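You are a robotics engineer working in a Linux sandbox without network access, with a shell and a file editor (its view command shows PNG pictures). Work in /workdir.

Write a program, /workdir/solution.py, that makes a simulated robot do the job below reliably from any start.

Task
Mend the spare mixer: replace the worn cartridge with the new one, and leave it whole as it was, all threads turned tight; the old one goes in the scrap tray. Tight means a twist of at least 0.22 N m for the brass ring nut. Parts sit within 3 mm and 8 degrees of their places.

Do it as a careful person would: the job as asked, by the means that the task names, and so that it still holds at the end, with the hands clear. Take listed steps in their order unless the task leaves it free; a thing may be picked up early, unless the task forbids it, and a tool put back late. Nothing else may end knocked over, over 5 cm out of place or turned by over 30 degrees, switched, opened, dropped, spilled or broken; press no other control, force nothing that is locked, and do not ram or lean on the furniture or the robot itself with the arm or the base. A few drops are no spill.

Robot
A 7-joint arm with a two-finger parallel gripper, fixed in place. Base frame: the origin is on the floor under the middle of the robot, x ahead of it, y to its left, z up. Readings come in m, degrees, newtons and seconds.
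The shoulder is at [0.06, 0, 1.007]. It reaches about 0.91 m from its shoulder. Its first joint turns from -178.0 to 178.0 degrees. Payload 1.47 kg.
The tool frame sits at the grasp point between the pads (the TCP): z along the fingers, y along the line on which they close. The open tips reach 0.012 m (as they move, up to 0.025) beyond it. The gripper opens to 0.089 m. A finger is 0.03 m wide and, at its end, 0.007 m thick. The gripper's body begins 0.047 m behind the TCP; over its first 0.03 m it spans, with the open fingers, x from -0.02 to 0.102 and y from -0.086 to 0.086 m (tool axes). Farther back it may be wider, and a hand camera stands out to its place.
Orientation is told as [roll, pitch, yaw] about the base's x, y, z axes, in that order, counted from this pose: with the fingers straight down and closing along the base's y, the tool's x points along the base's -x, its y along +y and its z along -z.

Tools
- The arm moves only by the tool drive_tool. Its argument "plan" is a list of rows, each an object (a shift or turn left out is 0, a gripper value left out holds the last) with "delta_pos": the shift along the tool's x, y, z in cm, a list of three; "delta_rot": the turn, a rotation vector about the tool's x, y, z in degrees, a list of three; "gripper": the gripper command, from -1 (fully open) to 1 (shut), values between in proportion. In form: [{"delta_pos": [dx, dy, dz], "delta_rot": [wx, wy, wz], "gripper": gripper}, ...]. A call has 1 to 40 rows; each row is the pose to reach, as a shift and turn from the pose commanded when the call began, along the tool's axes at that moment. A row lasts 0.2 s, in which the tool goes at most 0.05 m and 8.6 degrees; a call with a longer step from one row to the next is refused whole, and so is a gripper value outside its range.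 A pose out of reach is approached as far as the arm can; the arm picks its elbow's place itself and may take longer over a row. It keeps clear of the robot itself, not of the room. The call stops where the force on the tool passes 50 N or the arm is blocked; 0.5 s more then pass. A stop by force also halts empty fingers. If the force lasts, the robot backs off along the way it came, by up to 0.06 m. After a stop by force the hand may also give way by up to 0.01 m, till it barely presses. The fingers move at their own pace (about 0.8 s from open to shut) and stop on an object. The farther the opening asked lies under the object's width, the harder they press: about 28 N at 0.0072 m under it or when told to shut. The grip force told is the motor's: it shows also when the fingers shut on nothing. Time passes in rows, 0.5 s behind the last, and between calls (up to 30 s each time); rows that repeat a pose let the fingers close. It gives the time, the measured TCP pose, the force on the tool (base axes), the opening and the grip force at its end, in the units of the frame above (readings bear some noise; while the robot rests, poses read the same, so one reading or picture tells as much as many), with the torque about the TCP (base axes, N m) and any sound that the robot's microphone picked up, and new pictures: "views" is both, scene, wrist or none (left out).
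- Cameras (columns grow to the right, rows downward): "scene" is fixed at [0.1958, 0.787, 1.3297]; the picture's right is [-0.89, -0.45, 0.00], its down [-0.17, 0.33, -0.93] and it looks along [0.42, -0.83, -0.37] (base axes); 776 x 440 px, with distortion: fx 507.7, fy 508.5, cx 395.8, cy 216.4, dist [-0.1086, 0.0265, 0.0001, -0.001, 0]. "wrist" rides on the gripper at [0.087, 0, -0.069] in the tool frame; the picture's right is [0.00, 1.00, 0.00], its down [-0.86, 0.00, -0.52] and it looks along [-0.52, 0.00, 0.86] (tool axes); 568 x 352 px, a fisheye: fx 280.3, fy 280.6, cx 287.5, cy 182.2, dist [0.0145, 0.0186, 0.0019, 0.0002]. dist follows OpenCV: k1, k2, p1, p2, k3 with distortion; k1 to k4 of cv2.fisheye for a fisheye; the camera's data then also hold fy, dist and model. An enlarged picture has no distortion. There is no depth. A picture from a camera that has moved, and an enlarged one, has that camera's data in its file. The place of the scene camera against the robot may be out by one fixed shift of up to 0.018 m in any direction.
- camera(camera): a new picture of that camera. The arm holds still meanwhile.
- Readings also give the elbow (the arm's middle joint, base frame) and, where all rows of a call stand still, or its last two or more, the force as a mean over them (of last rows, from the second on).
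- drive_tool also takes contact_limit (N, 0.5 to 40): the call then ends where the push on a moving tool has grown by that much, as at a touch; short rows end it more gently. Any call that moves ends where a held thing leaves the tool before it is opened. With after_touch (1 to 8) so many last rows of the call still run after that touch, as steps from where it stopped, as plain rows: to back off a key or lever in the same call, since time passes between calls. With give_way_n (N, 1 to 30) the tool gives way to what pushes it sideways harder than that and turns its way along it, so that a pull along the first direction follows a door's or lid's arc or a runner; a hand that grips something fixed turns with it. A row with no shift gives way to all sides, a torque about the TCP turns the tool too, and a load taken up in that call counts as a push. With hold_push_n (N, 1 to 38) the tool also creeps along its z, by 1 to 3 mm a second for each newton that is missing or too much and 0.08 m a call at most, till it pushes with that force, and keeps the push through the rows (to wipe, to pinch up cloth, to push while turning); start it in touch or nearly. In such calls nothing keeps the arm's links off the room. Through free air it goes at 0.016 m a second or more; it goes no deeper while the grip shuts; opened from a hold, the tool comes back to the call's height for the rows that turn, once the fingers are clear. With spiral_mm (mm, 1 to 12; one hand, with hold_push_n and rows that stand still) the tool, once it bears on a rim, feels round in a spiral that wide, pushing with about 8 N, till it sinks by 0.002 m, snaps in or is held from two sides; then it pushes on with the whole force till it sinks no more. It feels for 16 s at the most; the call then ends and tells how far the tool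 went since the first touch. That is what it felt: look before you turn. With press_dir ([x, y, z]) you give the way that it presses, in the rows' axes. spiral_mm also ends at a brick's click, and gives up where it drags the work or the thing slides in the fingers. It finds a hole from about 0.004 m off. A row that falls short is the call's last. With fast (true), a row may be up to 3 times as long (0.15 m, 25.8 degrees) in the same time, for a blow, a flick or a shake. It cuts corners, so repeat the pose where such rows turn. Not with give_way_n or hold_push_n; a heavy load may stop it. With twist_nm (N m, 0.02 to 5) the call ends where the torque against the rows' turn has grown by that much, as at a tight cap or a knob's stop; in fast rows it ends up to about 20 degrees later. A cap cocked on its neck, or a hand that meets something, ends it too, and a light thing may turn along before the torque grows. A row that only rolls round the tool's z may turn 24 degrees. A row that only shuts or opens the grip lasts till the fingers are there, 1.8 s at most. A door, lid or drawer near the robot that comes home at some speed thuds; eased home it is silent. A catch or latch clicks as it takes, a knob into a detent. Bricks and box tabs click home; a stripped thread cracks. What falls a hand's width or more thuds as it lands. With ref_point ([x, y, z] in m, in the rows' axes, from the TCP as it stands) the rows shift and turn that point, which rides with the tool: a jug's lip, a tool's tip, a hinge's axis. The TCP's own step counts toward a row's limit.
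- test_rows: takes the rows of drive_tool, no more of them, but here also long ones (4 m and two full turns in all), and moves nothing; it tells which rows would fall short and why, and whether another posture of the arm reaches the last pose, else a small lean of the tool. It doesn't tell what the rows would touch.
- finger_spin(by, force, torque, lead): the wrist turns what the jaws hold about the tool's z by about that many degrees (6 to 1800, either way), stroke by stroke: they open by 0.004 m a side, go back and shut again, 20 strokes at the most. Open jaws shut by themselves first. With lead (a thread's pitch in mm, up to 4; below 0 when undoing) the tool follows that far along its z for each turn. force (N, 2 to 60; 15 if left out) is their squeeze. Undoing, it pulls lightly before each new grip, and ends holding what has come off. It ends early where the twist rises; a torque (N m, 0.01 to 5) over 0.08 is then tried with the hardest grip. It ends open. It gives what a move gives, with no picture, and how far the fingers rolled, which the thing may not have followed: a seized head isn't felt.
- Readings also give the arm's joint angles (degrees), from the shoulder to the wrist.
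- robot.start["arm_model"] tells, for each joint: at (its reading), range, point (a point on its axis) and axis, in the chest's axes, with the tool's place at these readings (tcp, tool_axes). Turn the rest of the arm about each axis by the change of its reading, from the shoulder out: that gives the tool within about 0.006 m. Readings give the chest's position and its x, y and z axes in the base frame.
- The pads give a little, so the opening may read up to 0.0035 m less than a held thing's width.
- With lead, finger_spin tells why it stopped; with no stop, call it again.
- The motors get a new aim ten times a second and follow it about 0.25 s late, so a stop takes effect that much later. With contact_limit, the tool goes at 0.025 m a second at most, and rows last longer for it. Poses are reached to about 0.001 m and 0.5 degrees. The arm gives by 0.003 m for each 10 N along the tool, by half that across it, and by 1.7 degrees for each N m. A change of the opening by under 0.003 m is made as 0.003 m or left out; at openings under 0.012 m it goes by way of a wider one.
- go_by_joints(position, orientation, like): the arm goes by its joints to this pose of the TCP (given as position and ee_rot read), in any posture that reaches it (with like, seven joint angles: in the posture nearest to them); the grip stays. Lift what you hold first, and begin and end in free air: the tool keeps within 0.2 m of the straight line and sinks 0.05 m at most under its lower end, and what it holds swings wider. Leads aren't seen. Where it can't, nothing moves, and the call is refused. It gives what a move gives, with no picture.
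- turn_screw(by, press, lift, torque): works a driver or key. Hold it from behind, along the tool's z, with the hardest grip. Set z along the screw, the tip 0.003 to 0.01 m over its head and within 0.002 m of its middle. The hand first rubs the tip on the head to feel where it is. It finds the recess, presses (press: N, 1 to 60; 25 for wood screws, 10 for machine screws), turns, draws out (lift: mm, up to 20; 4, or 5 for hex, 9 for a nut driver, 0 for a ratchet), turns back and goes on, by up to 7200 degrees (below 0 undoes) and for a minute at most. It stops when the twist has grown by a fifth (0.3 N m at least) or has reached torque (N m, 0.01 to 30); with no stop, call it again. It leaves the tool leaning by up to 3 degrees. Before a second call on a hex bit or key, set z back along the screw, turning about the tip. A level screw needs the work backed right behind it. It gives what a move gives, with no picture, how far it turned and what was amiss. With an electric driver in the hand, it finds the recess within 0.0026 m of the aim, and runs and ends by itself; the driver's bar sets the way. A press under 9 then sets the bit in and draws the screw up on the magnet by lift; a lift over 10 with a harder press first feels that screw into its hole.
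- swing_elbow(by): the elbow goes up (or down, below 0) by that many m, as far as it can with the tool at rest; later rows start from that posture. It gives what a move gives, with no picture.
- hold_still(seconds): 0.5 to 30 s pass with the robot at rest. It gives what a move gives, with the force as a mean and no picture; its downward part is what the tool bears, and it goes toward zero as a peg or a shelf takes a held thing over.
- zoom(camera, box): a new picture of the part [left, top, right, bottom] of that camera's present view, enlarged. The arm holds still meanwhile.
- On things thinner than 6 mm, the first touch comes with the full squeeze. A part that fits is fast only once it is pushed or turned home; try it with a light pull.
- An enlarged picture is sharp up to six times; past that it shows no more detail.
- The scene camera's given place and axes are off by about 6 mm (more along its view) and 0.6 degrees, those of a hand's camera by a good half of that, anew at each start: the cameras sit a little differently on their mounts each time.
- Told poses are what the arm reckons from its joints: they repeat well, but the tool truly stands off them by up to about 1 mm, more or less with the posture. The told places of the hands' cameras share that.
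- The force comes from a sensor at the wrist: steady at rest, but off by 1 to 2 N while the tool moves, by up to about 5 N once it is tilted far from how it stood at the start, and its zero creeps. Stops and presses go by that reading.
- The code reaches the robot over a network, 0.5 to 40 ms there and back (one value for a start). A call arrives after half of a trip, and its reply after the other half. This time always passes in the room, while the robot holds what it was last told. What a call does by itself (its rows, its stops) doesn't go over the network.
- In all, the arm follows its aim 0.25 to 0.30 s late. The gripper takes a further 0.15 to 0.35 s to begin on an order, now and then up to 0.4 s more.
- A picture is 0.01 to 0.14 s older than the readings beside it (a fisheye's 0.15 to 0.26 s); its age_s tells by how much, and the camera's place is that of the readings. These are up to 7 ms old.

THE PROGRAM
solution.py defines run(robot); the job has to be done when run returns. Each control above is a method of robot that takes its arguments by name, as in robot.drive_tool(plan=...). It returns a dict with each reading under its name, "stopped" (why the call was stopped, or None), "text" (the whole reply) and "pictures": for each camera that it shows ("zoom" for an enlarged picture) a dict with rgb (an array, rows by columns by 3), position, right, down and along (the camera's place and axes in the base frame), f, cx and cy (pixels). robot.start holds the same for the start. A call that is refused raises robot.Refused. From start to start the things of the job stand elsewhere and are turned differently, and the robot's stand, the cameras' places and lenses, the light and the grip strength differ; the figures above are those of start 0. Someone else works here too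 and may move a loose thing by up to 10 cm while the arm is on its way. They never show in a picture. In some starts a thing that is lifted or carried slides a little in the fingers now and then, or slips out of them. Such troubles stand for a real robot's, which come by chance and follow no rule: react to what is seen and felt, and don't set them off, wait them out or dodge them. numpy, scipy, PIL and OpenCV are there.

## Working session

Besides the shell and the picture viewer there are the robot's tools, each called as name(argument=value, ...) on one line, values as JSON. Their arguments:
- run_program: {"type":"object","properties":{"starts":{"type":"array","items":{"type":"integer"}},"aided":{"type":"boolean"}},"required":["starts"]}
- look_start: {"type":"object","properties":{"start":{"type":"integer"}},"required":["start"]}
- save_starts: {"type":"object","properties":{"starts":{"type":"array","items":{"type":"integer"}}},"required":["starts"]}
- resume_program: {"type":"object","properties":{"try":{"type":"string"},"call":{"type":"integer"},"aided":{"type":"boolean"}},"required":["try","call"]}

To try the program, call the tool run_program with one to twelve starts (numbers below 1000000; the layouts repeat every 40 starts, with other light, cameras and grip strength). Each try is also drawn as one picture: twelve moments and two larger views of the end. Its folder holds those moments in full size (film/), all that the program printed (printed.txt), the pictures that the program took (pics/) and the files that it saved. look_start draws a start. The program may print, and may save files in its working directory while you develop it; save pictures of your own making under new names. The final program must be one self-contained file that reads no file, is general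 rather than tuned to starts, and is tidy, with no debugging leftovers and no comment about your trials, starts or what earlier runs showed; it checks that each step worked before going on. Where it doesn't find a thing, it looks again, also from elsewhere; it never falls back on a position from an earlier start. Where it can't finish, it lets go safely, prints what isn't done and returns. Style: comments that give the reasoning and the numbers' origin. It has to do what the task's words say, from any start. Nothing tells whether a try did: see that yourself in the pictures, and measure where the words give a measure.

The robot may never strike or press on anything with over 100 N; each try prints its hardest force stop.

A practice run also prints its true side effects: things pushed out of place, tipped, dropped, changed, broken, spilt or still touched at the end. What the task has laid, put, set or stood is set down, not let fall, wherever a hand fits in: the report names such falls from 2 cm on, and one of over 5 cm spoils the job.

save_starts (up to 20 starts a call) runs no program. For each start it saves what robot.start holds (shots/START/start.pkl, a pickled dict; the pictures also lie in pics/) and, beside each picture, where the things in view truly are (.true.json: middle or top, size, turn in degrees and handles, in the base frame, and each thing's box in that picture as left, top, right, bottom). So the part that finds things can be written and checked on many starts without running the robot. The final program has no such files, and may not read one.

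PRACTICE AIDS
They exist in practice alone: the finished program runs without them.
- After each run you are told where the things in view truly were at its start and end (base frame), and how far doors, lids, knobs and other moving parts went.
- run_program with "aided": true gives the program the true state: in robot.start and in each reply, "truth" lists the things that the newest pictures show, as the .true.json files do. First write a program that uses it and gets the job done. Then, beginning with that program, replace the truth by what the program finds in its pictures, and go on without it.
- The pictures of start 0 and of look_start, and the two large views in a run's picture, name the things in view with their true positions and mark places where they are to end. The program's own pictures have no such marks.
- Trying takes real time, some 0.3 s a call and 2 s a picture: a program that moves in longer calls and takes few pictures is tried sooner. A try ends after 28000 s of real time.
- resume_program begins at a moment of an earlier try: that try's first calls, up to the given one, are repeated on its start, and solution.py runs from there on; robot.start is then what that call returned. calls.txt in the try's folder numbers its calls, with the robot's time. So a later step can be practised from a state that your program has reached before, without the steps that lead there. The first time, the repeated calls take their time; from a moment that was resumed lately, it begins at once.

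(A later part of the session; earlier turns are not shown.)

```bash
cd /workdir && cat dev/40_job.py
```

```text
PITCH = 1.5 * MM  # of the ring nut's thread
STROKE = 250  # degrees; the last joint stays 50 degrees off both its ends
STANDING = Pose(np.zeros(3))


class Job:
    """Does one step at a time, always that which the state of the scene calls for."""

    def __init__(self, robot):
        self.arm, self.scene = Arm(robot), Scene()
        self.look = Looker(self.arm, self.scene)
        self.rest = STANDING  # how the held part is to be set down
        self.scrapped = self.checked = False
        self.unscrewed = 0  # degrees

    @property
    def part(self):
        return self.look.load[0]

    @property
    def grip(self):
        return self.look.load[1].inverse()

    def choose_grip(self, part, pose, goal=None):
        """The grip from above that suits the part at `pose`, and at `goal` where that fixes its turn."""
        scene, boxes, options = self.scene, hand_boxes(part.width, part.width + GAP), []
        on_mixer = part in scene.stack
        known = scene.bulk([BODY] + scene.stack if on_mixer else [part])
        for turn in part.turns:
            for pitch in (0, 8, -8, 16, -16, 24, -24):
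                grip = part.grip(turn, pitch)
                hands = [pose @ grip] + ([goal @ grip] if goal else [])
                if all(reaches(hand.shifted(UP * 0.03)) for hand in hands):
                    if on_mixer or scene.room(hands[0], boxes, known) > 0.004 and max(map(wrist_strain, hands)) < 160:
                        merit = scene.merit(hands[0], boxes, known) + sum(scene.merit(h, boxes, known[:0]) for h in hands[1:])
                        options.append((merit - 0.002 * abs(pitch), grip))
                    break
        return max(options, key=lambda option: option[0], default=(0, None))[1]

    def close_on(self, part, pose, grip, width, exact=False):
        """Brings the fingers round the part, along their length, and shuts them."""
        arm, hand = self.arm, pose @ grip
        back = -hand.R[:, 2]
        way = finger_reach(width) - grip.into(part.shape.bulk)[:, 2].min()
        self.look.travel(within_reach(hand.shifted(back * (way + 0.01))), width + GAP)
        arm.move(hand.shifted(back * (way + 0.002)))
        if arm.feel(-back * (way - 0.002), limit=5, step=0.005):
            raise Trouble("the fingers met something on their way round the " + part.name)
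        if exact:
            arm.settle(hand)
        else:
            arm.move(hand, step=0.002)
        arm.shut_on(width)
        say(arm, "grip " + part.name)  #dbg
        held = arm.pose.inverse() @ pose
        held.p[1] = grip.inverse().p[1]  # the fingers centre it
        self.look.load, self.rest = (part, held), STANDING

    def lift(self):
        """Draws the gripped part straight up; a push fit lets go within 6 mm."""
        arm, scene, part = self.arm, self.scene, self.part
        part.pose, part.home = None, False
        scene.stack = [other for other in scene.stack if other is not part]
        for _ in range(2):
            arm.rise(0.006, step=0.002)
        say(arm, "lifted")  #dbg
        if arm.reading["force"][2] < -10:
            arm.rise(-0.012)
            self.let_go()
            raise Trouble("the %s does not come away" % part.name)
        arm.rise(0.018, step=0.01)

    def let_go(self):
        """Opens the fingers and draws them back along their length, until they are clear of the part."""
        arm, part = self.arm, self.part
        part.last_place = (arm.pose @ self.look.load[1]).out(part.middle)
        way = finger_reach(arm.held_width) - self.look.load[1].out(part.shape.bulk)[:, 2].min() + 0.015
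        arm.open(arm.held_width + GAP)
        arm.move(within_reach(arm.aim.shifted(-arm.aim.R[:, 2] * way)), step=0.015)

    def set_down(self, pose, lowest=CROSSING):
        """Lowers the held part until it bears, at about `pose`, and lets go. It may have slid 15 mm in the fingers."""
        arm, part, hand = self.arm, self.part, pose @ self.grip
        self.look.travel(within_reach(hand.shifted(UP * 0.04)), lowest=lowest)
        arm.move(hand.shifted(UP * 0.035))
        if not arm.feel(-UP * 0.045):
            raise Trouble("nothing bears the " + part.name)
        say(arm, "set down %s, off by %.1f" % (part.name, (arm.pose.p - hand.p)[2] / MM))  #dbg
        self.let_go()
        part.pose = pose if pose.tilt < 5 else None

    def park(self):
        pose = self.scene.parking(self.part, self.grip, self.arm.held_width, self.rest)
        if not pose:
            raise Trouble("there is no free place for the " + self.part.name)
        self.set_down(pose)

    def shift(self, part):
        """Takes a part to a free place, low over the counter, and turns it as far towards upright as the hand can:
        a quarter turn at most, so that one on its head needs two goes. Tells whether there was a way."""
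        scene, pose = self.scene, part.pose
        for merit, grip, width, rest in scene.ways_to_shift(part, pose)[:12]:
            place = scene.parking(part, grip, width, rest)
            if place:
                log("shift", part.name, np.round(grip.out([0, 0, finger_reach(width) - 0.01]) / MM), round(merit, 3), "w", round(width / MM), "hand", ps(pose @ grip), "to tilt", round(rest.tilt), "hand tilt", round((rest @ grip).tilt))  #dbg
                try:
                    self.close_on(part, pose, grip, width)
                finally:
                    part.pose, part.last_place = None, pose.out(part.middle)
                self.rest = rest
                self.lift()
                self.set_down(place, lowest=0.07)
                return True
        return False

    def set_free(self, part):
        """Shifts a part that lies, leans or stands badly; if it cannot be got at, first the parts next to it."""
        scene, middle = self.scene, part.pose.out(part.middle)
        if self.shift(part):
            return
        if part is scene.worn and scene.in_tray(middle):
            self.scrapped = True
            return
        own = cKDTree(part.pose.out(part.shape.bulk))
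        gaps = {other: own.query(other.pose.out(other.shape.bulk))[0].min() for other in scene.parts
                if other.pose and other is not part and not (other is scene.worn and self.scrapped)}
        moved = any(self.shift(other) for other in sorted(gaps, key=gaps.get) if gaps[other] < 0.05)
        part.pose, part.last_place = None, middle
        if not moved:
            raise Trouble("the fingers cannot get at the " + part.name)

    def fetch(self, part):
        """Picks up a part that stands on the counter. Tells whether it did; else it has made room for that."""
        self.look.see_standing(part)
        grip = self.choose_grip(part, part.pose, None if part is self.scene.worn else self.scene.seat(part))
        if grip:
            self.close_on(part, part.pose, grip, part.width)
            self.lift()
        else:
            self.set_free(part)
        return bool(grip)

    def take_off(self, part):
        scene = self.scene
        if part is scene.nut:
            self.unscrew()
        else:
            grip = self.choose_grip(part, scene.seat(part))
            if not grip:
                raise Trouble("the mixer is out of reach")
            up = UP * (scene.mixer_top + 0.04 - part.seat - grip.p[2])
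            self.look.go_over_mixer(lambda: (scene.seat(part) @ grip).shifted(up), FULL_OPEN)
            self.close_on(part, scene.seat(part), grip, part.width, exact=True)
        self.lift()
        if part is scene.worn:
            self.into_tray()
        else:
            self.park()

    def into_tray(self):
        scene = self.scene
        self.look.find_tray()
        known, boxes = scene.bulk([TRAY]), hand_boxes(scene.worn.width, scene.worn.width + GAP)
        poses = [upright(scene.tray.out(UP * 0.004), turn) for turn in ANY_TURN]
        self.set_down(max(poses, key=lambda pose: reaches(pose @ self.grip) + scene.merit(pose @ self.grip, boxes, known)))
        self.scrapped = True

    def scrap(self):
        if self.fetch(self.scene.worn):
            self.into_tray()

    def hand_for_seat(self, height):
        """The hand that holds its part upright, `height` over the counter on the mixer's axis."""
        return self.scene.mixer @ Pose(UP * height) @ self.grip

    def over_seat(self):
        return (self.arm.pose @ self.look.load[1]).p[2] - self.scene.level - self.part.seat

    def put_on(self, part):
        """Lowers the part onto the mixer. One that lands on a rim is lifted, measured and aimed anew; only
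        after that does the hand feel round for the way in, since this can drag the loose mixer along."""
        arm, scene, look = self.arm, self.scene, self.look
        if not self.fetch(part):
            return
        entry = scene.mixer_top
        for feeling in ({}, {}, {"spiral_mm": 2}, {"spiral_mm": 3}):
            look.go_over_mixer(lambda: self.hand_for_seat(entry + 0.022))
            look.see_held()
            arm.settle(self.hand_for_seat(entry + 0.004))
            arm.feel(-UP * (entry + 0.008 - part.seat), step=0.003)
            say(arm, "lowered to %.1f" % (self.over_seat() / MM))  #dbg
            if self.over_seat() > part.play:
                arm.push(6, rows=10, **feeling)
                say(arm, "pushed to %.1f" % (self.over_seat() / MM))  #dbg
            if self.over_seat() < part.play:
                self.let_go()
                scene.stack.append(part)
                return
            arm.rise(entry + 0.022 - part.seat - self.over_seat(), step=0.01)
        raise Trouble("the %s does not go into its place" % part.name)

    def nut_grip(self, wrist):
        seat = self.scene.seat(self.scene.nut)
        point = seat.out(self.scene.nut.grip(0).p)
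        return seat.inverse() @ hand_pose(point, bearing(point) + 180 + wrist)

    def grip_nut(self, wrist):
        scene, nut = self.scene, self.scene.nut
        up = UP * (scene.mixer_top + 0.01 - nut.seat)
        self.look.go_over_mixer(lambda: (scene.seat(nut) @ self.nut_grip(wrist)).shifted(up), nut.width + GAP)
        self.close_on(nut, scene.mixer @ Pose(UP * nut.foot), self.nut_grip(wrist), nut.width, exact=True)

    def regrip_nut(self, by):
        self.arm.open(self.scene.nut.width + GAP)
        self.arm.roll(by)
        self.arm.shut_on(self.scene.nut.width)

    def unscrew(self):
        """The thread is a good three turns long; from then on a light pull tells whether the nut is free. One that
        has fallen back is caught by the thread's start and would turn the mixer along, so it is eased off."""
        arm = self.arm
        self.grip_nut(-STROKE / 2)
        for _ in range(10):
            done, _ = arm.roll(STROKE, PITCH) if self.unscrewed < 1200 else arm.roll(90, PITCH, step=3, twist_nm=0.12)
            self.unscrewed += done
            say(arm, "stroke %.0f" % done)  #dbg
            if self.unscrewed >= 1200:
                start = arm.aim
                if not arm.feel(UP * 0.008, limit=8, step=0.002):
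                    return
                say(arm, "pull")  #dbg
                arm.move(start)
            self.regrip_nut(-done)
        raise Trouble("the ring nut does not come free")

    def tighten(self):
        """Runs the nut down until the twist rises, then turns on in small steps. A single twist reading is
        off by up to 0.15 N m, so the mean of four counts; 0.4 N m is well over the 0.22 asked, and under
        the 0.5 at which the mixer would turn on the counter."""
        arm, rises = self.arm, 0
        self.grip_nut(STROKE / 2)
        self.unscrewed = 0
        for _ in range(10):
            done, stopped = arm.roll(-STROKE, PITCH, step=12, twist_nm=0.15)
            say(arm, "stroke %.0f" % done)  #dbg
            self.regrip_nut(-done)
            if stopped:
                twists = []
                while len(twists) < 3 or len(twists) < 14 and np.mean(twists[-3:]) < 0.39:
                    arm.roll(-3, step=1)
                    twists.append(arm.reading["torque"][2])
                log("twists", twists)  #dbg
                if np.mean(twists[-4:]) > 0.3:
                    return self.let_go()
                rises += 1
                if rises == 3:
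                    break
                self.regrip_nut(3 * len(twists))
        raise Trouble("the ring nut does not get tight")

    def drive_home(self, part):
        """Tightens the nut, or presses any other part down with the finger tips, and measures how it sits then.
        Dome and lever snap on at 15 to 22 N. A part that stays high is taken off for a new try."""
        arm, scene = self.arm, self.scene
        opening = {scene.new: 0.0, scene.nut: 0.03, scene.dome: 0.026, scene.lever: 0.012}[part]
        if part is scene.nut:
            self.tighten()
        else:
            self.look.go_over_mixer(lambda: self.look.touching(part, opening).shifted(UP * 0.025), FULL_OPEN)
        high = self.look.touch(part, opening)
        for force in () if part is scene.nut else (8, 15) if part is scene.new else (26, 36):
            if high > 0.6 * MM or force == 26:
                arm.push(force)
                say(arm, "press from %.1f" % (high / MM))  #dbg
                high = self.look.touch(part, opening, start=0.004)
        log("home", part.name, round(high / MM, 1))  #dbg
        arm.rise(0.02)
        part.home = abs(high) < 2 * MM
        if not part.home:
            self.take_off(part)
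            raise Trouble("the %s does not sit right" % part.name)

    def check(self):
        """A last look: the mixer is whole, and the worn cartridge is in the tray."""
        scene, look = self.scene, self.look
        look.go_over_mixer(lambda: look.hover(scene.mixer.out(UP * scene.mixer_top), 0), FULL_OPEN)
        look.find_tray()
        scene.worn.pose, scene.worn.last_place = None, scene.tray.p
        self.scrapped = False
        look.find_missing(scene.worn)
        self.scrapped = self.checked = scene.in_tray(scene.worn.pose.out(scene.worn.middle))

    def next_step(self):
        """What is to be done next, in words, and the call that does it; None when all is done."""
        scene = self.scene
        if scene.bare is None:
            return "finding the things", self.look.survey
        if self.arm.held_width:
            return "setting down the " + self.part.name, self.park
        for part in scene.parts:
            if part not in scene.stack and not (part is scene.worn and self.scrapped):
                if not part.pose:
                    return "finding the " + part.name, lambda: self.look.find_missing(part)
                if part.pose.tilt > 4 or part.pose.p[2] > scene.level + 0.006 or scene.in_tray(part.pose.p):
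                    return "standing up the " + part.name, lambda: self.set_free(part)
        top = scene.stack[-1] if scene.stack else None
        if scene.worn in scene.stack:
            return "taking off the " + top.name, lambda: self.take_off(top)
        if not self.scrapped:
            return "scrapping the worn cartridge", self.scrap
        if top and not top.home:
            return "fastening the " + top.name, lambda: self.drive_home(top)
        for part in (scene.new, scene.nut, scene.dome, scene.lever):
            if part not in scene.stack:
                return "putting on the " + part.name, lambda: self.put_on(part)
        return None if self.checked else ("checking the work", self.check)

    def get_clear(self, trouble):
        """After a failed step: lets go of what still sits on the mixer, and backs out with empty fingers."""
        arm, stack = self.arm, self.scene.stack
        arm.aim = arm.pose
        if isinstance(trouble, Dropped):
            self.part.last_place = arm.pose.p
        if arm.held_width and self.part in stack:
            self.let_go()
        elif not arm.held_width:
            arm.open(min(FULL_OPEN, max(arm.opening, self.part.width if self.look.load else 0) + GAP))
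            arm.move(within_reach(arm.aim.shifted(-arm.aim.R[:, 2] * 0.04)), step=0.015)
        if self.scene.retries == 2 and self.scrapped and stack and not stack[-1].home:
            stack[-1].last_place = self.scene.mixer.p  # It may not be there at all: it is to be looked for.
            stack.pop()

    def work(self):
        """Returns None when the job is done, else the step that it got stuck at."""
        tried = []
        for _ in range(70):
            step = self.next_step()
            self.scene.retries = tried.count(step and step[0])
            if not step or self.scene.retries > 7:
                break
            tried.append(step[0])
            try:
                log("STEP", step[0], self.arm.reading["clock"])  #dbg
                if self.arm.wound_up and not self.arm.held_width:
                    log("wound up", self.arm.reading["joint angles"])  #dbg
                    self.look.stand_back(bearing(self.arm.pose.p))
                step[1]()
            except (Trouble, self.arm.robot.Refused) as trouble:
                say(self.arm, "TROUBLE %s" % trouble)  #dbg
                print("%s: %s" % (step[0], trouble))
                try:
                    self.get_clear(trouble)
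                except Trouble:
                    self.arm.aim = self.arm.pose
        return step and step[0]

    def withdraw(self):
        """Lowers what the fingers may still hold until it bears, lets go, and takes the hand clear."""
        try:
            if self.arm.held_width:
                self.arm.feel(-UP * 0.35, step=0.01)
                self.let_go()
            self.look.stand_back(bearing(self.arm.pose.p))
        except (Trouble, self.arm.robot.Refused) as trouble:
            print("taking the hand clear: %s" % trouble)


def run(robot):
    job = Job(robot)
    stuck = job.work()
    job.withdraw()
    print("not done, stuck at " + stuck if stuck else "done")
```

```bash
cd /workdir && cat dev/34_scene.py
```

```text
ANY_TURN = range(0, 360, 20)
ON_ITS_SIDE = (99, -99)  # Which way is up in a lever that lies on its side: the handle slopes by 9 degrees.
GAP = 18 * MM  # The fingers open by this much more than what they are to pass.


def hand_boxes(width, opening, load=None):
    """The half of the hand with y >= 0, while its fingers go from `opening` to `width`: three boxes for the
    finger, which thickens upwards, two for the body with the camera, and one round the points of a load."""
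    inner, outer, tip = width / 2 / MM, opening / 2 / MM, finger_reach(width) / MM
    boxes = np.reshape([[-15, 15, inner, outer + 9, tip - 8, tip], [-15, 15, inner, outer + 16, tip - 25, tip - 8],
                        [-20, 20, inner, outer + 35, -47, tip - 25], [-22, 104, -88, 88, -80, -47],
                        [-50, 104, -88, 88, -300, -80]], (-1, 3, 2)) * MM
    if load is None:
        return boxes
    load = np.concatenate([load, load * [1, -1, 1]])
    return np.concatenate([boxes, [np.c_[load.min(0), load.max(0)]]])


def corners_of(boxes):
    half = np.concatenate([np.array(np.meshgrid(*box)).reshape(3, -1).T for box in boxes])
    return np.concatenate([half, half * [1, -1, 1]])


def clearance(hand, boxes, points):
    """The distance from the hand's boxes to the nearest of the points; below 0 where one is inside."""
    local = hand.into(points[np.linalg.norm(points[:, :2] - hand.p[:2], axis=1) < 0.35])
    local[:, 1] = abs(local[:, 1])
    beyond = np.maximum(boxes[:, None, :, 0] - local, local - boxes[:, None, :, 1])
    return (np.linalg.norm(np.maximum(beyond, 0), axis=-1) + np.minimum(beyond.max(-1), 0)).min(initial=0.1)


def up_in_part(tilt, towards):
    """The vertical in the frame of a tilted part."""
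    return unit(towards) * math.sin(math.radians(tilt)) + UP * math.cos(math.radians(tilt))


class Part:
    """A part of the mixer; lengths are given in mm over its foot.
    width, tips, turns: the usual grip from above: its width, where the finger tips end, and its turns.
    seat: the height of its foot on the mixer. Put on loosely it stands `proud` of that; over `play` it has not gone in.
    pinches, for taking it as it lies: (x, z, width, line, how far the tips go past that point); the fingers close
    along the part's x, y or z, or on any line across its round wall."""

    def __init__(self, name, shape, top, width, tips, turns, seat, proud, play, pinches):
        self.name, self.shape, self.turns, self.pinches = name, shape, turns, pinches
        self.top, self.width, self.tips = top * MM, width * MM, tips * MM
        self.seat, self.proud, self.play = seat * MM, proud * MM, play * MM
        self.round = turns is ANY_TURN
        self.thing = [(shape, 0.0)]
        self.middle = (shape.bulk.min(0) + shape.bulk.max(0)) / 2
        self.pose = self.last_place = None
        self.home = True

    @property
    def foot(self):
        """The height of its foot while it is on the mixer."""
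        return self.seat + (0 if self.home else self.proud)

    def grip(self, turn, pitch=0.0):
        """The hand in the part's frame. A pitched hand sits higher, as a corner of its tips dips."""
        axes = turned(UP * turn) @ turned([0, pitch, 0]) @ FINGERS_DOWN
        tips = UP * (self.tips + 15 * MM * abs(math.sin(math.radians(pitch))))
        return Pose(tips - axes[:, 2] * finger_reach(self.width), axes)

    def resting(self, up):
        """Its pose with that direction up, its middle over the origin and its lowest point at height 0."""
        turn = turned(normed(np.cross(up, UP) + [1e-9, 0, 0]) * math.degrees(math.acos(np.clip(up[2], -1, 1))))
        return Pose(at_height(-turn @ self.middle, -(self.shape.bulk @ up).min()), turn)

    def holds(self, pose, floor):
        """All the ways to take it as it lies at `pose`, as (hand, width). The hand can lean about the line on
        which the fingers close, by 30 degrees towards its camera's side and 60 away from it."""
        axis, own = pose.R[:, 2], pose.out(self.shape.bulk)
        lines = {name: [line] for name, line in zip("xyz", pose.R.T)}
        lines["round"] = np.cross(axis, [UP] if abs(axis[2]) < 0.98 else [unit(turn) for turn in range(0, 180, 20)])
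        for x, z, width, name, depth in self.pinches:
            boxes = hand_boxes(width * MM, width * MM + GAP)
            corners, point = corners_of(boxes), pose.out([x * MM, 0, z * MM])
            for line in [side * normed(line) for line in lines[name] for side in (1, -1) if abs(normed(line)[2]) < 0.6]:
                sideways = normed(np.cross(UP, line))
                beyond = own[abs((own - point) @ line) > (width / 2 + 4) * MM]
                for pitch, offset in itertools.product(range(-30, 61, 15), (0, -7, 7) if name == "z" else (0,)):
                    axes = np.c_[sideways, line, np.cross(sideways, line)] @ turned([0, pitch, 0])
                    hand = Pose(point + axes @ [offset * MM, 0, depth * MM - finger_reach(width * MM)], axes)
                    lift = max(floor + 2.5 * MM - hand.out(corners)[:, 2].min(), 0)
                    hand = hand.shifted(UP * lift)
                    if lift < 6 * MM and clearance(hand, boxes[3:], own) > 5 * MM and clearance(hand, boxes, beyond) > 1.4 * MM:
                        yield hand, width * MM

    def best_rest(self, grip, width):
        """The most nearly upright pose in which that grip can set it down, with no finger under it, and that
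        pose's tilt. The flat lever falls upright by itself from a tilt of under 59 degrees."""
        corners = grip.out(corners_of(hand_boxes(width, width + GAP)))
        for tilt in (0, 25, 40, 50, 90, 180) if self.shape is LEVER else (0, 90, 180):
            ways = ON_ITS_SIDE if self.shape is LEVER and tilt == 90 else range(0, 360, 10)
            ups = np.array([up_in_part(tilt, towards) for towards in ways]).T
            foot, slope = (self.shape.bulk @ ups).min(0), abs(grip.R[:, 1] @ ups)
            fine = ((corners @ ups).min(0) > foot + 2 * MM) & (self.top / 2 * ups[2] < foot + 35 * MM) & (slope < 0.35)
            if fine.any():
                return self.resting(ups[:, np.where(fine, -grip.R[:, 2] @ ups - 2 * slope, -9).argmax()]), tilt
        return None, 180


class Scene:
    """What is known of the things on the counter. A part is in the mixer's stack, or has a pose, or is
    in the hand, or is missing."""

    def __init__(self):
        self.lever = Part("lever", LEVER, 26, 42, 3.5, (0, 180), 154, 1.2, 7,
                          [(0, z, 42, line, 8) for z in (-2, 0, 6, 13) for line in ("x", "y", "round")]
                          + [(x, 20, 14, "y", 7) for x in (45, 65)] + [(0, 13, 26, "z", 8), (55, 20, 6, "z", 7)])
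        self.dome = Part("dome", DOME, 47, 54, 5, ANY_TURN, 105, 1.5, 15,
                         [(0, z, 54, "round", 9) for z in (8, 19, 30)] + [(0, 23, 47, "z", 8)])
        self.nut = Part("ring nut", NUT, 30, 46, 5, ANY_TURN, 113, 4.8, 8,
                        [(0, z, 46, "round", 9) for z in (7, 15, 23)] + [(0, 15, 30, "z", 8)])
        self.worn, self.new = (Part(name + " cartridge", CARTRIDGE, 64, 8.8, 45.5, (0, 90, 180, 270), 105, 0, 14,
                                    [(0, z, 30, "round", 8) for z in (3, 12, 22, 31)] + [(0, 32, 64, "z", 8)])
                               for name in ("worn", "new"))
        self.parts = [self.lever, self.dome, self.nut, self.worn, self.new]
        self.stack = [self.worn, self.nut, self.dome, self.lever]
        self.level = self.mixer = self.tray = None
        self.bare = self.inland = None
        self.clutter = np.zeros((0, 3))
        self.retries = 0  # of the step at hand
        self.chance = np.random.default_rng(0)

    @property
    def whole(self):
        """The mixer with what sits on it; the dome hides the nut."""
        hidden_nut = self.nut if self.dome in self.stack else None
        return [(BODY, 0.0)] + [(part.shape, part.foot) for part in self.stack if part is not hidden_nut]

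    @property
    def mixer_top(self):
        return max([125.5 * MM] + [part.seat + part.top for part in self.stack])

    def seat(self, part):
        return self.mixer @ Pose(UP * part.seat)

    def solids(self, but=()):
        """The known things as (shape, pose), but for those named."""
        things = [(part.shape, self.seat(part) if part in self.stack else part.pose)
                  for part in self.parts if part not in but]
        things += [(shape, pose) for shape, pose in ((BODY, self.mixer), (TRAY, self.tray)) if shape not in but]
        return [(shape, pose) for shape, pose in things if pose is not None]

    def bulk(self, but=()):
        return np.concatenate([np.zeros((0, 3))] + [pose.out(shape.bulk) for shape, pose in self.solids(but)])

    def floor_under(self, point):
        """The point below it on the board, in the tray or on the counter."""
        on_board = BODY.solid(self.mixer.into(at_height(point, self.level + 0.01))[None])[0]
        return at_height(point, self.level + (0.028 if on_board else 0.004 if self.in_tray(point) else 0))

    def off_axis(self, point):
        return np.linalg.norm((point - self.mixer.p)[:2])

    def in_tray(self, point):
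        return abs(self.tray.into(point)[:2]).max() < 0.035

    def room(self, hand, boxes, known):
        """The hand's distance from the known things and from the rest, whose outline is 10 mm less sure."""
        return min(clearance(hand, boxes, known), clearance(hand, boxes, self.clutter) - 0.01)

    def merit(self, hand, boxes, known):
        """How good a hand pose is: clear of the known things above all, then of the rest, with an easy wrist and
        an arm that is not folded up. On a retry chance has a say, so that a way that failed is not the only one to be tried."""
        strain = wrist_strain(hand)
        return (3 * min(clearance(hand, boxes, known), 0.02) + min(clearance(hand, boxes, self.clutter), 0.04)
                - strain * 0.00004 - max(strain - 135, 0) * 0.002 - 0.4 * max(0.38 - stretch(hand), 0)
                + self.chance.random() * 0.005 * self.retries)

    def chart(self, views):
        """Maps the bare counter, how far each place is from the counter's edge, and what else stands there."""
        bare = bare_counter(views, self.level, self.mixer.out([0.025, 0, 0]))
        if not bare.any():
            raise Trouble("no bare counter is to be seen")
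        self.inland = inland(bare)
        self.bare = bare & (self.inland > 0)
        taken = cv2.morphologyEx(((self.inland > 0.01) & ~self.bare).astype(np.uint8), cv2.MORPH_OPEN, disc(9 * MM))
        cells = CELLS[::4, ::4][taken[::4, ::4] > 0]
        cells = cells[cKDTree(self.bulk()[:, :2]).query(cells)[0] > 0.04]
        # Their height is not known: they count as tall as a kettle.
        self.clutter = np.concatenate([np.c_[cells, np.full(len(cells), self.level + up)]
                                       for up in np.linspace(0.02, 0.235, 7)])

    def ways_to_shift(self, part, pose):
        """The ways to pick up a part that lies at `pose`, as (worth, grip, width, rest), the best first.
        Turning it towards upright counts most, as long as the hand has room for that."""
        known, ways = self.bulk([part]), []
        for hand, width in part.holds(pose, max(self.level, pose.out(part.shape.bulk)[:, 2].min())):
            boxes, grip = hand_boxes(width, width + GAP), pose.inverse() @ hand
            before = hand.shifted(-hand.R[:, 2] * 0.05)
            path = [hand, before, hand.shifted(UP * 0.04), before.shifted(UP * 0.06)]
            if not (reaches(hand) and reaches(path[2]) and wrist_strain(hand) < 150):
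                continue
            rest, tilt = part.best_rest(grip, width)
            if rest and min(clearance(step, boxes, known) for step in path) > 1.5 * MM:
                worth = min(self.merit(step, boxes, known) for step in path[:2]) - 0.0001 * (180 - hand.tilt)
                # Gripped far from its centre, a part swings round between the pads.
                worth -= 0.8 * np.linalg.norm(grip.out([0, 0, finger_reach(width) - 0.01]) - UP * part.top / 2)
                if min(self.room(step, boxes, known) for step in path) > 1.5 * MM:
                    worth += 0.001 * (180 - tilt)
                ways.append((worth, grip, width, rest))
        return sorted(ways, key=lambda way: -way[0])

    def parking(self, part, grip, width, rest):
        """A pose for the part on bare counter: near the mixer, far from the edge, with room for the hand
        now and, to look at it and fetch it, later. None if there is no such place."""
        known, boxes = self.bulk([part]), hand_boxes(width, width + GAP)
        places = CELLS[::7, ::7].reshape(-1, 2)
        to_known, to_clutter = (cKDTree(np.r_[points[:, :2], [[9, 9]]]).query(places)[0] for points in (known, self.clutter))
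        space = np.minimum(cv2.distanceTransform(self.bare.astype(np.uint8), cv2.DIST_L2, 5)[cell_of(places)] * CELL, to_known)
        far = np.linalg.norm(places - SHOULDER[:2], axis=-1)
        worth = (2 * np.minimum(self.inland[cell_of(places)], 0.14) + 2 * np.minimum(space, 0.085) + np.minimum(to_clutter, 0.13)
                 - 0.5 * np.linalg.norm(places - self.mixer.p[:2], axis=-1) - 2 * np.maximum(far - 0.6, 0))
        usable = (space > 0.045) & (far > 0.36) & (far < 0.66)
        options = []
        for index in np.flatnonzero(usable)[np.argsort(-worth[usable])]:
            for yaw in range(0, 360, 30):
                pose = upright(at_height(places[index], self.level), yaw) @ rest
                hand, own = pose @ grip, pose.out(part.shape.bulk)[:, :2]
                if reaches(hand.shifted(UP * 0.04)) and wrist_strain(hand) < 135 and self.bare[cell_of(own)].mean() > 0.9:
                    apart = min(cKDTree(own).query(known[::3, :2])[0].min(), 0.04)
                    if apart > 0.015 and self.room(hand, boxes, known) > 0.018:
                        option = worth[index] + 2 * self.merit(hand, boxes, known) + 2 * apart
                        if 45 < pose.tilt < 135:  # It is to be taken again, for the second quarter turn.
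                            option += 2 * max([way[0] for way in self.ways_to_shift(part, pose)], default=0)
                        options.append((option, pose))
            if len(options) > 40:
                break
        return max(options, key=lambda option: option[0], default=(0, None))[1]
```

```bash
cd /workdir && cat dev/36_look.py
```

```text
CROSSING = 0.22  # The TCP's least height over the counter on its ways: the tips pass 15 mm over the mixer.
SEEN = 0.35  # Share of a thing's edges that must show; there are 0.5 to 0.8 where it is, under 0.2 elsewhere.
OPEN_HAND = hand_boxes(0, FULL_OPEN)


class Looker:
    """Takes the camera round and keeps the scene up to date."""

    def __init__(self, arm, scene):
        self.arm, self.scene, self.eye = arm, scene, Eye(arm)
        self.bearings = []
        self.load = None  # (part, its pose in the hand)

    def in_hand(self):
        """What the fingers hold, as something that hides other things."""
        return [(self.load[0].shape, self.arm.pose @ self.load[1])] if self.arm.held_width else []

    def travel(self, goal, opening=None, lowest=CROSSING):
        """Up, across and down, unless the goal is right here. It goes as high as the things on the way ask."""
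        arm, scene = self.arm, self.scene
        arm.aim = start = arm.pose
        corners = []
        if np.linalg.norm((goal.p - start.p)[:2]) > 0.02 or np.linalg.norm(turn_of(goal.R @ start.R.T)) > 25:
            known = scene.bulk()
            boxes = hand_boxes(0, max(arm.opening, opening or 0),
                               self.load[1].out(self.load[0].shape.bulk) if arm.held_width else None)
            for height in scene.level + np.arange(lowest, 0.35, 0.03):
                ends = [within_reach(Pose(at_height(end.p, max(end.p[2], height)), end.R)) for end in (start, goal)]
                way = arm.line(*ends, 0.04)
                if (min(hand.out(corners_of(boxes))[:, 2].min() for hand in way) > scene.level + 0.02
                        and all(scene.room(hand, boxes, known) > 0.008 for hand in way)):
                    break
            corners = [end for end, own in zip(ends, (start, goal)) if end.p[2] > own.p[2] + 0.003]
            if abs(height - scene.level - CROSSING) > 0.001: log("  crossing", round(height - scene.level, 2))  #dbg
        arm.move(*corners, goal, opening=opening)

    def hover(self, point, wrist):
        """The open hand with its tips 28 mm over a point, or as much higher as it takes to be clear."""
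        known = self.scene.bulk()
        for up in np.arange(0.04, 0.28, 0.03):
            hand = within_reach(hand_pose(point + UP * up, bearing(point) + 180 + wrist))
            if self.scene.room(hand, OPEN_HAND, known) > 0.012:
                break
        return hand

    def lookouts(self, point):
        """Hand poses over a point: the nearest and roomiest, then in turn those that show it most differently."""
        known = self.scene.bulk()
        hands = {wrist: self.hover(point, wrist) for wrist in range(-120, 121, 30)}
        merits = {wrist: self.scene.merit(hand, OPEN_HAND, known) - 0.3 * hand.p[2] for wrist, hand in hands.items()}
        chosen = []
        for _ in range(4):
            chosen.append(max(merits, key=lambda w: merits[w] + 0.0003 * min([abs(w - c) for c in chosen], default=0)))
            del merits[chosen[-1]]
        return [hands[wrist] for wrist in chosen]

    def stand_back(self, towards):
        """Takes the hand high over the counter's front. Leaning out by 30 degrees, its camera looks straight down."""
        if self.scene.level and self.arm.pose.p[2] < self.scene.level + 0.29:
            self.arm.rise(self.scene.level + 0.3 - self.arm.pose.p[2])
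        place = at_height(SHOULDER + unit(towards) * 0.44, 1.2)
        self.arm.swing(hand_pose(place, towards + 180, leaned_out(place, 30)))

    def overview(self, bearings):
        views = []
        for towards in bearings:
            self.stand_back(towards)
            views.append(self.eye.wide())
        return views

    def spot_mixer(self, views):
        """The board is the yellow-brown patch; the mixer stands 25 mm off its middle, towards either end."""
        scene, options = self.scene, []
        for board in patches(views, scene.level + 0.028, (0, 3, -3), (0.168, 0.119)):
            for yaw in (board.yaw, board.yaw + 180):
                poses = [upright(at_height(board.p, scene.level) - 0.025 * unit(yaw), yaw + by) for by in (-5, 0, 5)]
                found = [best[0] for best in (search([view], scene.whole, poses, (18, 18, 0)) for view in views) if best]
                if found:
                    options.append((np.mean([score for score, _ in found]), poses[1]))
        score, pose = max(options, key=lambda option: option[0], default=(0, None))
        log("spot mixer", round(score, 2), ps(pose))  #dbg
        return pose if score > 0.22 else None

    def spot_cartridges(self, views):
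        return [at_height(blue.p, self.scene.level)
                for blue in patches(views, self.scene.level + 0.025, (-0.7, 0, 0.7), (0.035, 0.035))]

    def spot_trays(self, views):
        return [red.shifted(-UP * 0.02) for red in patches(views, self.scene.level + 0.02, (0.9, -0.9, 0), (0.08, 0.08))]

    def survey(self):
        """Finds the counter, the mixer, the new cartridge and the tray, and maps the free room."""
        scene, views, self.bearings = self.scene, [], []
        for bearings in ([32, 8, -18], [-42, -5, 20, 55]):
            views += self.overview(bearings)
            self.bearings += bearings
            scene.level = counter_height(views)
            scene.mixer = self.spot_mixer(views)
            if scene.mixer:
                break
        else:
            raise Trouble("the mixer is not to be seen")
        views += self.calibrate()
        scene.new.pose, scene.tray = Pose(self.spot_cartridges(views)[0]), self.spot_trays(views)[0]
        scene.chart(views)
        log("survey", ps(scene.new.pose), ps(scene.tray)); showmap(scene, views)  #dbg

    def round_mixer(self, height):
        """Takes the hand to four sides of the mixer's top in turn."""
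        for wrist in (-120, -40, 40, 120):
            self.travel(self.hover(self.scene.mixer.out(UP * height), wrist), FULL_OPEN)
            yield self.eye.wide()

    def calibrate(self):
        """The camera sits some millimetres off its told place, which the cartridge's seat does not allow for.
        Seen from four sides, the mixer seems to go round with the hand by just that error. Only the error along
        the fingers does not show so: a touch on the lever gives it."""
        scene, eye = self.scene, self.eye
        wide, close, seeming = [], [], []
        for view in self.round_mixer(scene.mixer_top):
            poses = [scene.mixer @ upright(np.zeros(3), by) for by in (-8, -4, 0, 4, 8)]
            pose, score = match([view], scene.whole, poses, (30, 30, 0), (5, 5, 8, 0, 0, 4))
            log("  seems", ps(pose), round(score, 2))  #dbg
            if score < SEEN / 2:
                raise Trouble("the mixer is not where it was seen")
            wide.append(view)
            seeming.append(pose)
            close.append(eye.close(pose.out(UP * 0.16), 0.05))
        terms = np.concatenate([np.hstack([np.eye(3), -view.hand.R[:, :2]]) for view in wide])
        solved = np.linalg.lstsq(terms, np.concatenate([pose.p for pose in seeming]), rcond=None)[0]
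        eye.mount = eye.mount.shifted([*solved[3:], 0])
        pose = upright(solved[:3], heading(sum(pose.R[:, 0] for pose in seeming)))
        pose, score = fit(wide + close, scene.whole, pose, (3, 3, 5, 0, 0, 2), 2 * MM, mount_slack=(3, 3, 0, 0.5, 0.5, 0.5))
        log("calibrated", ps(pose), round(score, 2), ps(eye.told_mount.inverse() @ eye.mount))  #dbg
        if score < SEEN:
            eye.mount = eye.told_mount
            raise Trouble("the views of the mixer do not agree")
        scene.mixer = pose
        error = self.touch(scene.lever, 12 * MM)
        eye.mount = eye.mount.shifted([0, 0, -error])
        scene.mixer, score = fit(wide + close, scene.whole, pose.shifted(UP * error), (1, 1, 0, 0, 0, 1), 0.5 * MM,
                                 mount_slack=(1, 1, 1, 0.3, 0.3, 0.3))
        scene.level, eye.doubt = scene.mixer.p[2], MM
        log("touched", round(error / MM, 1), ps(scene.mixer), round(score, 2), np.round((eye.mount.p - eye.told_mount.p) / MM, 2), np.round(turn_of(eye.mount.R @ eye.told_mount.R.T), 2))  #dbg
        show(close[:1], scene.whole, scene.mixer, "calib")  #dbg
        return wide

    def touching(self, part, opening):
        """The hand whose finger tips just touch the top of a part that sits on the mixer."""
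        mixer = self.scene.mixer
        point = mixer.out(UP * (part.seat + part.top + finger_reach(opening)))
        return min((hand_pose(point, mixer.yaw + by) for by in (0, 180)), key=wrist_strain)

    def touch(self, part, opening, start=0.012):
        """Feels down onto a part on the mixer, and tells how far it stands over its seat."""
        arm, hand = self.arm, self.touching(part, opening)
        self.travel(within_reach(hand.shifted(UP * (start + 0.004))), opening)
        arm.settle(within_reach(hand.shifted(UP * start)))
        if not arm.feel(-UP * (start + 0.012), step=0.002):
            raise Trouble("the fingers did not find the %s on the mixer" % part.name)
        return arm.pose.p[2] - hand.p[2]

    def see_mixer(self):
        """Fits the mixer anew from where the hand is. Tells whether it still stands there."""
        scene, eye = self.scene, self.eye
        views = [eye.close(scene.mixer.out(UP * (scene.mixer_top - 0.025)), 0.05), eye.wide(rested=True)]
        pose, score = fit(views, scene.whole, scene.mixer, (2, 2, 0, 0, 0, 2), others=self.in_hand())
        if score < 0.56:  # The round parts fit at any turn, and give up to 0.5 without the board.
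            poses = [pose @ upright(np.zeros(3), by) for by in range(-88, 89, 4)]
            pose, score = max((pose, score), match(views, scene.whole, poses, (8, 8, 0), (2, 2, 0, 0, 0, 2),
                                                   others=self.in_hand(), tries=2), key=lambda found: found[1])
        log("see mixer", ps(pose), round(score, 2)); show(views[:1], scene.whole, pose, "mixer", self.in_hand())  #dbg
        if score > SEEN:
            scene.mixer = pose
        return score > SEEN

    def find_mixer(self):
        """For a mixer that has been moved: looks from higher up, then from two sides."""
        scene = self.scene
        pose = self.spot_mixer(self.overview([bearing(scene.mixer.p) + by for by in (-18, 0, 18)]))
        if pose:
            scene.mixer, views = pose, []
            for wrist in (-60, 60):
                self.travel(self.hover(pose.out(UP * 0.21), wrist))
                views.append(self.eye.wide())
            poses = [pose @ upright(np.zeros(3), by) for by in range(-9, 10, 3)]
            pose, score = match(views, scene.whole, poses, (25, 25, 0), (4, 4, 0, 0, 0, 3), others=self.in_hand())
            log("find mixer", ps(pose), round(score, 2))  #dbg
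            if score > SEEN:
                scene.mixer = pose
                return
        raise Trouble("the mixer is not to be seen")

    def go_over_mixer(self, hand_at, opening=None):
        """Brings the hand to `hand_at()`, a pose over the mixer as it then stands."""
        self.travel(within_reach(hand_at()), opening)
        if not self.see_mixer():
            self.find_mixer()
            self.travel(within_reach(hand_at()), opening)
            if not self.see_mixer():
                raise Trouble("the mixer does not look as it should")

    def rib_side(self, views, pose):
        """The stem is square; only the rib tells which way a cartridge faces. Returns its pose, if that shows.
        Edges of the rib that fall together with those of the plain body prove nothing."""
        options = []
        for by in (0, 90, 180, 270):
            option, support = fit(views, [(CARTRIDGE, 0)], pose @ upright(np.zeros(3), by), (0, 0, 0, 0, 0, 4))[0], []
            for view in views:
                points, tangents = visible_edges(view, [(CARTRIDGE, 0)], option)
                pixels, normals = image_edges(view, option.out(points), tangents @ option.R.T)
                rib, pixel = points[:, 1] < -15.5 * MM, view.pixel_size(pose.p)
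                rib &= cKDTree(pixels[points[:, 1] > -14.5 * MM]).query(pixels)[0] * pixel > 1.2 * MM
                if rib.any():
                    support += list(np.clip(view.support(pixels[rib], normals[rib], 0.3 * MM / pixel), -1, 1))
            options.append((sum(support) / (len(support) + 20), option))
        options.sort(key=lambda option: -option[0])
        log("  rib", [round(float(o[0]), 2) for o in options], ps(options[0][1]))  #dbg
        return options[0][1] if options[0][0] > max(0.35, options[1][0] + 0.2) else None

    def see_standing(self, part):
        """Looks whether the part still stands within 20 mm of its pose, from as many sides as it takes."""
        near, views, others = upright(at_height(part.pose.p, self.scene.level), part.pose.yaw), [], self.scene.solids([part])
        turns = (0,) if part.round else range(-12, 13, 6) if part.shape is LEVER else range(0, 90, 10)
        poses = [near @ upright(np.zeros(3), by) for by in turns]
        for hand in self.lookouts(near.out(UP * part.top)):
            self.travel(hand, FULL_OPEN)
            views.append(self.eye.close(near.out(UP * part.top / 2), 0.05))
            pose, score = match(views, part.thing, poses, (20, 20, 0), (3, 3, 0, 0, 0, 0 if part.round else 5), others=others)
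            log("see", part.name, ps(pose), round(score, 2)); pose and show(views[-1:], part.thing, pose, "part", others)  #dbg
            if score > SEEN:
                part.pose = self.rib_side(views, pose) if part is self.scene.new else pose
                if part.pose:
                    return
            elif len(views) > 1:
                break
        part.pose, part.last_place = None, near.p
        raise Trouble("the %s does not stand where it did" % part.name)

    def look_at(self, point):
        """Two enlarged pictures of what is round a point, taken from well over it."""
        views = []
        for hand in self.lookouts(point + UP * 0.07)[:2]:
            self.travel(hand, FULL_OPEN)
            views.append(self.eye.close(point + UP * 0.02, 0.075))
        return views

    def recognise(self, part, views, point, askew):
        """Tries the part in the ways it can lie flat at that point, or else askew on something there.
        Returns the best pose that does not run through other things, and its share of edges."""
        if part.shape is LEVER:
            lies = [(0, 0), (180, 0), (90, 0)] + [(90, towards) for towards in ON_ITS_SIDE]
            if askew:
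                lies += [(tilt, towards) for tilt in (20, 40, 60, 140, 160) for towards in (0, 180)]
                lies += [(tilt, towards) for tilt in (25, 90, 155) for towards in (-70, 70)] + [(90, -130), (90, 130)]
        else:
            lies = [(tilt, 0) for tilt in ((0, 20, 40, 65, 90, 115, 140, 160, 180) if askew else (0, 90, 180))]
        best, others = (None, 0.0), self.scene.solids([part])
        for tilt, towards in lies:
            rest = part.resting(up_in_part(tilt, towards))
            if askew:
                rest = rest.shifted(UP * 0.015 - rest.out(UP * part.top / 2))
            yaws = (0,) if part.round and tilt % 180 == 0 else range(0, 360, 9 if part.shape is LEVER else 15)
            pose, score = match(views, part.thing, [upright(point, yaw) @ rest for yaw in yaws],
                                (20, 20, 20) if askew else (30, 30, 0), (4, 4, 4 if askew else 2, 8, 8, 8))
            if score > best[1]:
                own = pose.out(0.8 * part.shape.bulk + 0.2 * UP * part.top / 2)  # shrunk, as it may touch them
                inside = sum(shape.solid(place.into(own)).mean() for shape, place in others)
                twin = any(shape is part.shape and np.linalg.norm(place.p - pose.p) < 0.015 for shape, place in others)
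                if inside < 0.25 and not twin and own[:, 2].min() > self.scene.level - 0.001:
                    best = pose, score
        log("recognise", part.name, np.round(point / MM), askew, ps(best[0]), round(best[1], 2)); best[0] and show(views, part.thing, best[0], "lost")  #dbg
        return best

    def on_its_seat(self, part):
        """Whether a part that was lost over the mixer has fallen straight onto it, as most do."""
        scene = self.scene
        views = self.look_at(scene.seat(part).out(UP * part.top))
        pose, score = match(views, part.thing, [scene.seat(part).shifted(UP * part.play / 2)], (3, 3, part.play / 2 / MM),
                            (1, 1, 2, 0, 0, 0), others=scene.solids([part]))
        log("on seat", part.name, ps(scene.seat(part).inverse() @ pose), round(score, 2)); show(views, part.thing, pose, "seat")  #dbg
        return score > SEEN + 0.2

    def hiding_places(self, part):
        """Where a missing part may be, as (point, whether it would lie askew): where it was last, where the
        counter is no longer bare, on the mixer's board and in the tray."""
        scene = self.scene
        if scene.off_axis(part.last_place) < 0.06:
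            yield scene.mixer.out(UP * ((part.seat + scene.mixer_top + part.top) / 2 - 0.01)), True
        yield scene.floor_under(part.last_place), False
        views = self.overview(self.bearings)
        views += self.round_mixer(scene.mixer_top + 0.04)
        now = bare_counter(views, scene.level, scene.mixer.out([0.025, 0, 0]))
        changed = scene.bare & ~now & (scene.inland > 0.005)
        changed[changed] = cKDTree(scene.bulk()[:, :2]).query(CELLS[changed])[0] > 0.012
        far = np.linalg.norm(CELLS - part.last_place[:2], axis=-1)
        weight = blur(cv2.morphologyEx(changed.astype(np.uint8), cv2.MORPH_OPEN, disc(6 * MM)), 15 * MM)
        places = [at_height(CELLS[cell], scene.level) for cell in peaks((weight > 0.15) * weight / (far + 0.3), 0.06, 5)]
        log("changed", [np.round(p / MM)[:2].tolist() for p in places]); showmap(scene, views, changed)  #dbg
        if part is scene.new:
            places += self.spot_cartridges(views)
        places += [scene.mixer.out([x, y, 0.028]) for x in (-0.035, 0.025, 0.085) for y in (-0.035, 0.035)]
        for place in places + [scene.tray.out(UP * 0.004)]:
            if np.linalg.norm(place - SHOULDER) < 0.87:
                yield place, False

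    def find_missing(self, part):
        """Goes through the hiding places; what lies flat nowhere may lie askew. A find must stand a second look."""
        def finds():
            looked = []
            for point, askew in self.hiding_places(part):
                views = self.look_at(point)
                yield self.recognise(part, views, point, askew)
                looked += [] if askew else [(views, point)]
            for views, point in looked:
                yield self.recognise(part, views, point, True)

        if self.scene.off_axis(part.last_place) < 0.025 and self.on_its_seat(part):
            self.scene.stack.append(part)
            return
        for pose, score in finds():
            if score > SEEN:
                views = self.look_at(pose.out(part.middle) - UP * 0.02)
                starts = [pose.swung(pose.out(UP * part.top / 2), by) for by in 8 * np.r_[[[0, 0, 0]], np.eye(3), -np.eye(3)]]
                pose, score = max((fit(views, part.thing, start, (3, 3, 3, 5, 5, 5), others=self.scene.solids([part]))
                                   for start in starts), key=lambda found: found[1])
                log("second look", ps(pose), round(score, 2)); show(views, part.thing, pose, "second")  #dbg
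                if score > SEEN + 0.05:
                    part.pose = pose
                    return
        raise Trouble("the %s is not to be seen" % part.name)

    def see_tray(self, near):
        """Looks for the tray near a pose. Returns its pose, or None."""
        self.travel(self.lookouts(near.out(UP * 0.09))[0])
        views, thing = [self.eye.close(near.p, 0.08)], [(TRAY, 0.0)]
        poses = [near @ upright(np.zeros(3), by) for by in range(0, 90, 6)]
        for score, pose in search(views, thing, poses, (25, 25, 0), others=self.in_hand())[:1]:
            log("see tray", ps(pose), round(score, 2)); show(views, thing, pose, "tray")  #dbg
            if score > 0.45:
                return fit(views, thing, pose, (5, 5, 0, 0, 0, 5), others=self.in_hand())[0]
        return None

    def find_tray(self):
        scene = self.scene
        pose = self.see_tray(scene.tray)
        if not pose:
            for near in self.spot_trays(self.overview([bearing(scene.tray.p) + by for by in (-15, 15)])):
                pose = pose or self.see_tray(near)
        if not pose:
            raise Trouble("the scrap tray is not to be seen")
        scene.tray = pose

    def see_held(self):
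        """Finds the part's pose in the hand anew. It may have slid and turned between the pads, but not across them."""
        part, held = self.load
        view = self.eye.close((self.arm.pose @ held).out(UP * part.top / 2), 0.045)
        hand, pose = view.hand, view.hand @ held
        poses = [pose.swung(hand.out([0, 0, 0.01]), hand.R[:, 1] * by) for by in range(-20, 21, 4)]
        pose, score = match([view], part.thing, poses, (14, 0, 14), (4, 0.5, 4, 0, 5, 0), hand.R, tries=3)
        if score < SEEN:
            raise Trouble("the %s does not show in the fingers" % part.name)
        log("see held", part.name, np.round(((hand.inverse() @ pose).p - held.p) / MM, 1), np.round(turn_of((hand.inverse() @ pose).R @ held.R.T), 1), round(score, 2)); show([view], part.thing, pose, "held")  #dbg
        self.load = part, hand.inverse() @ pose
```

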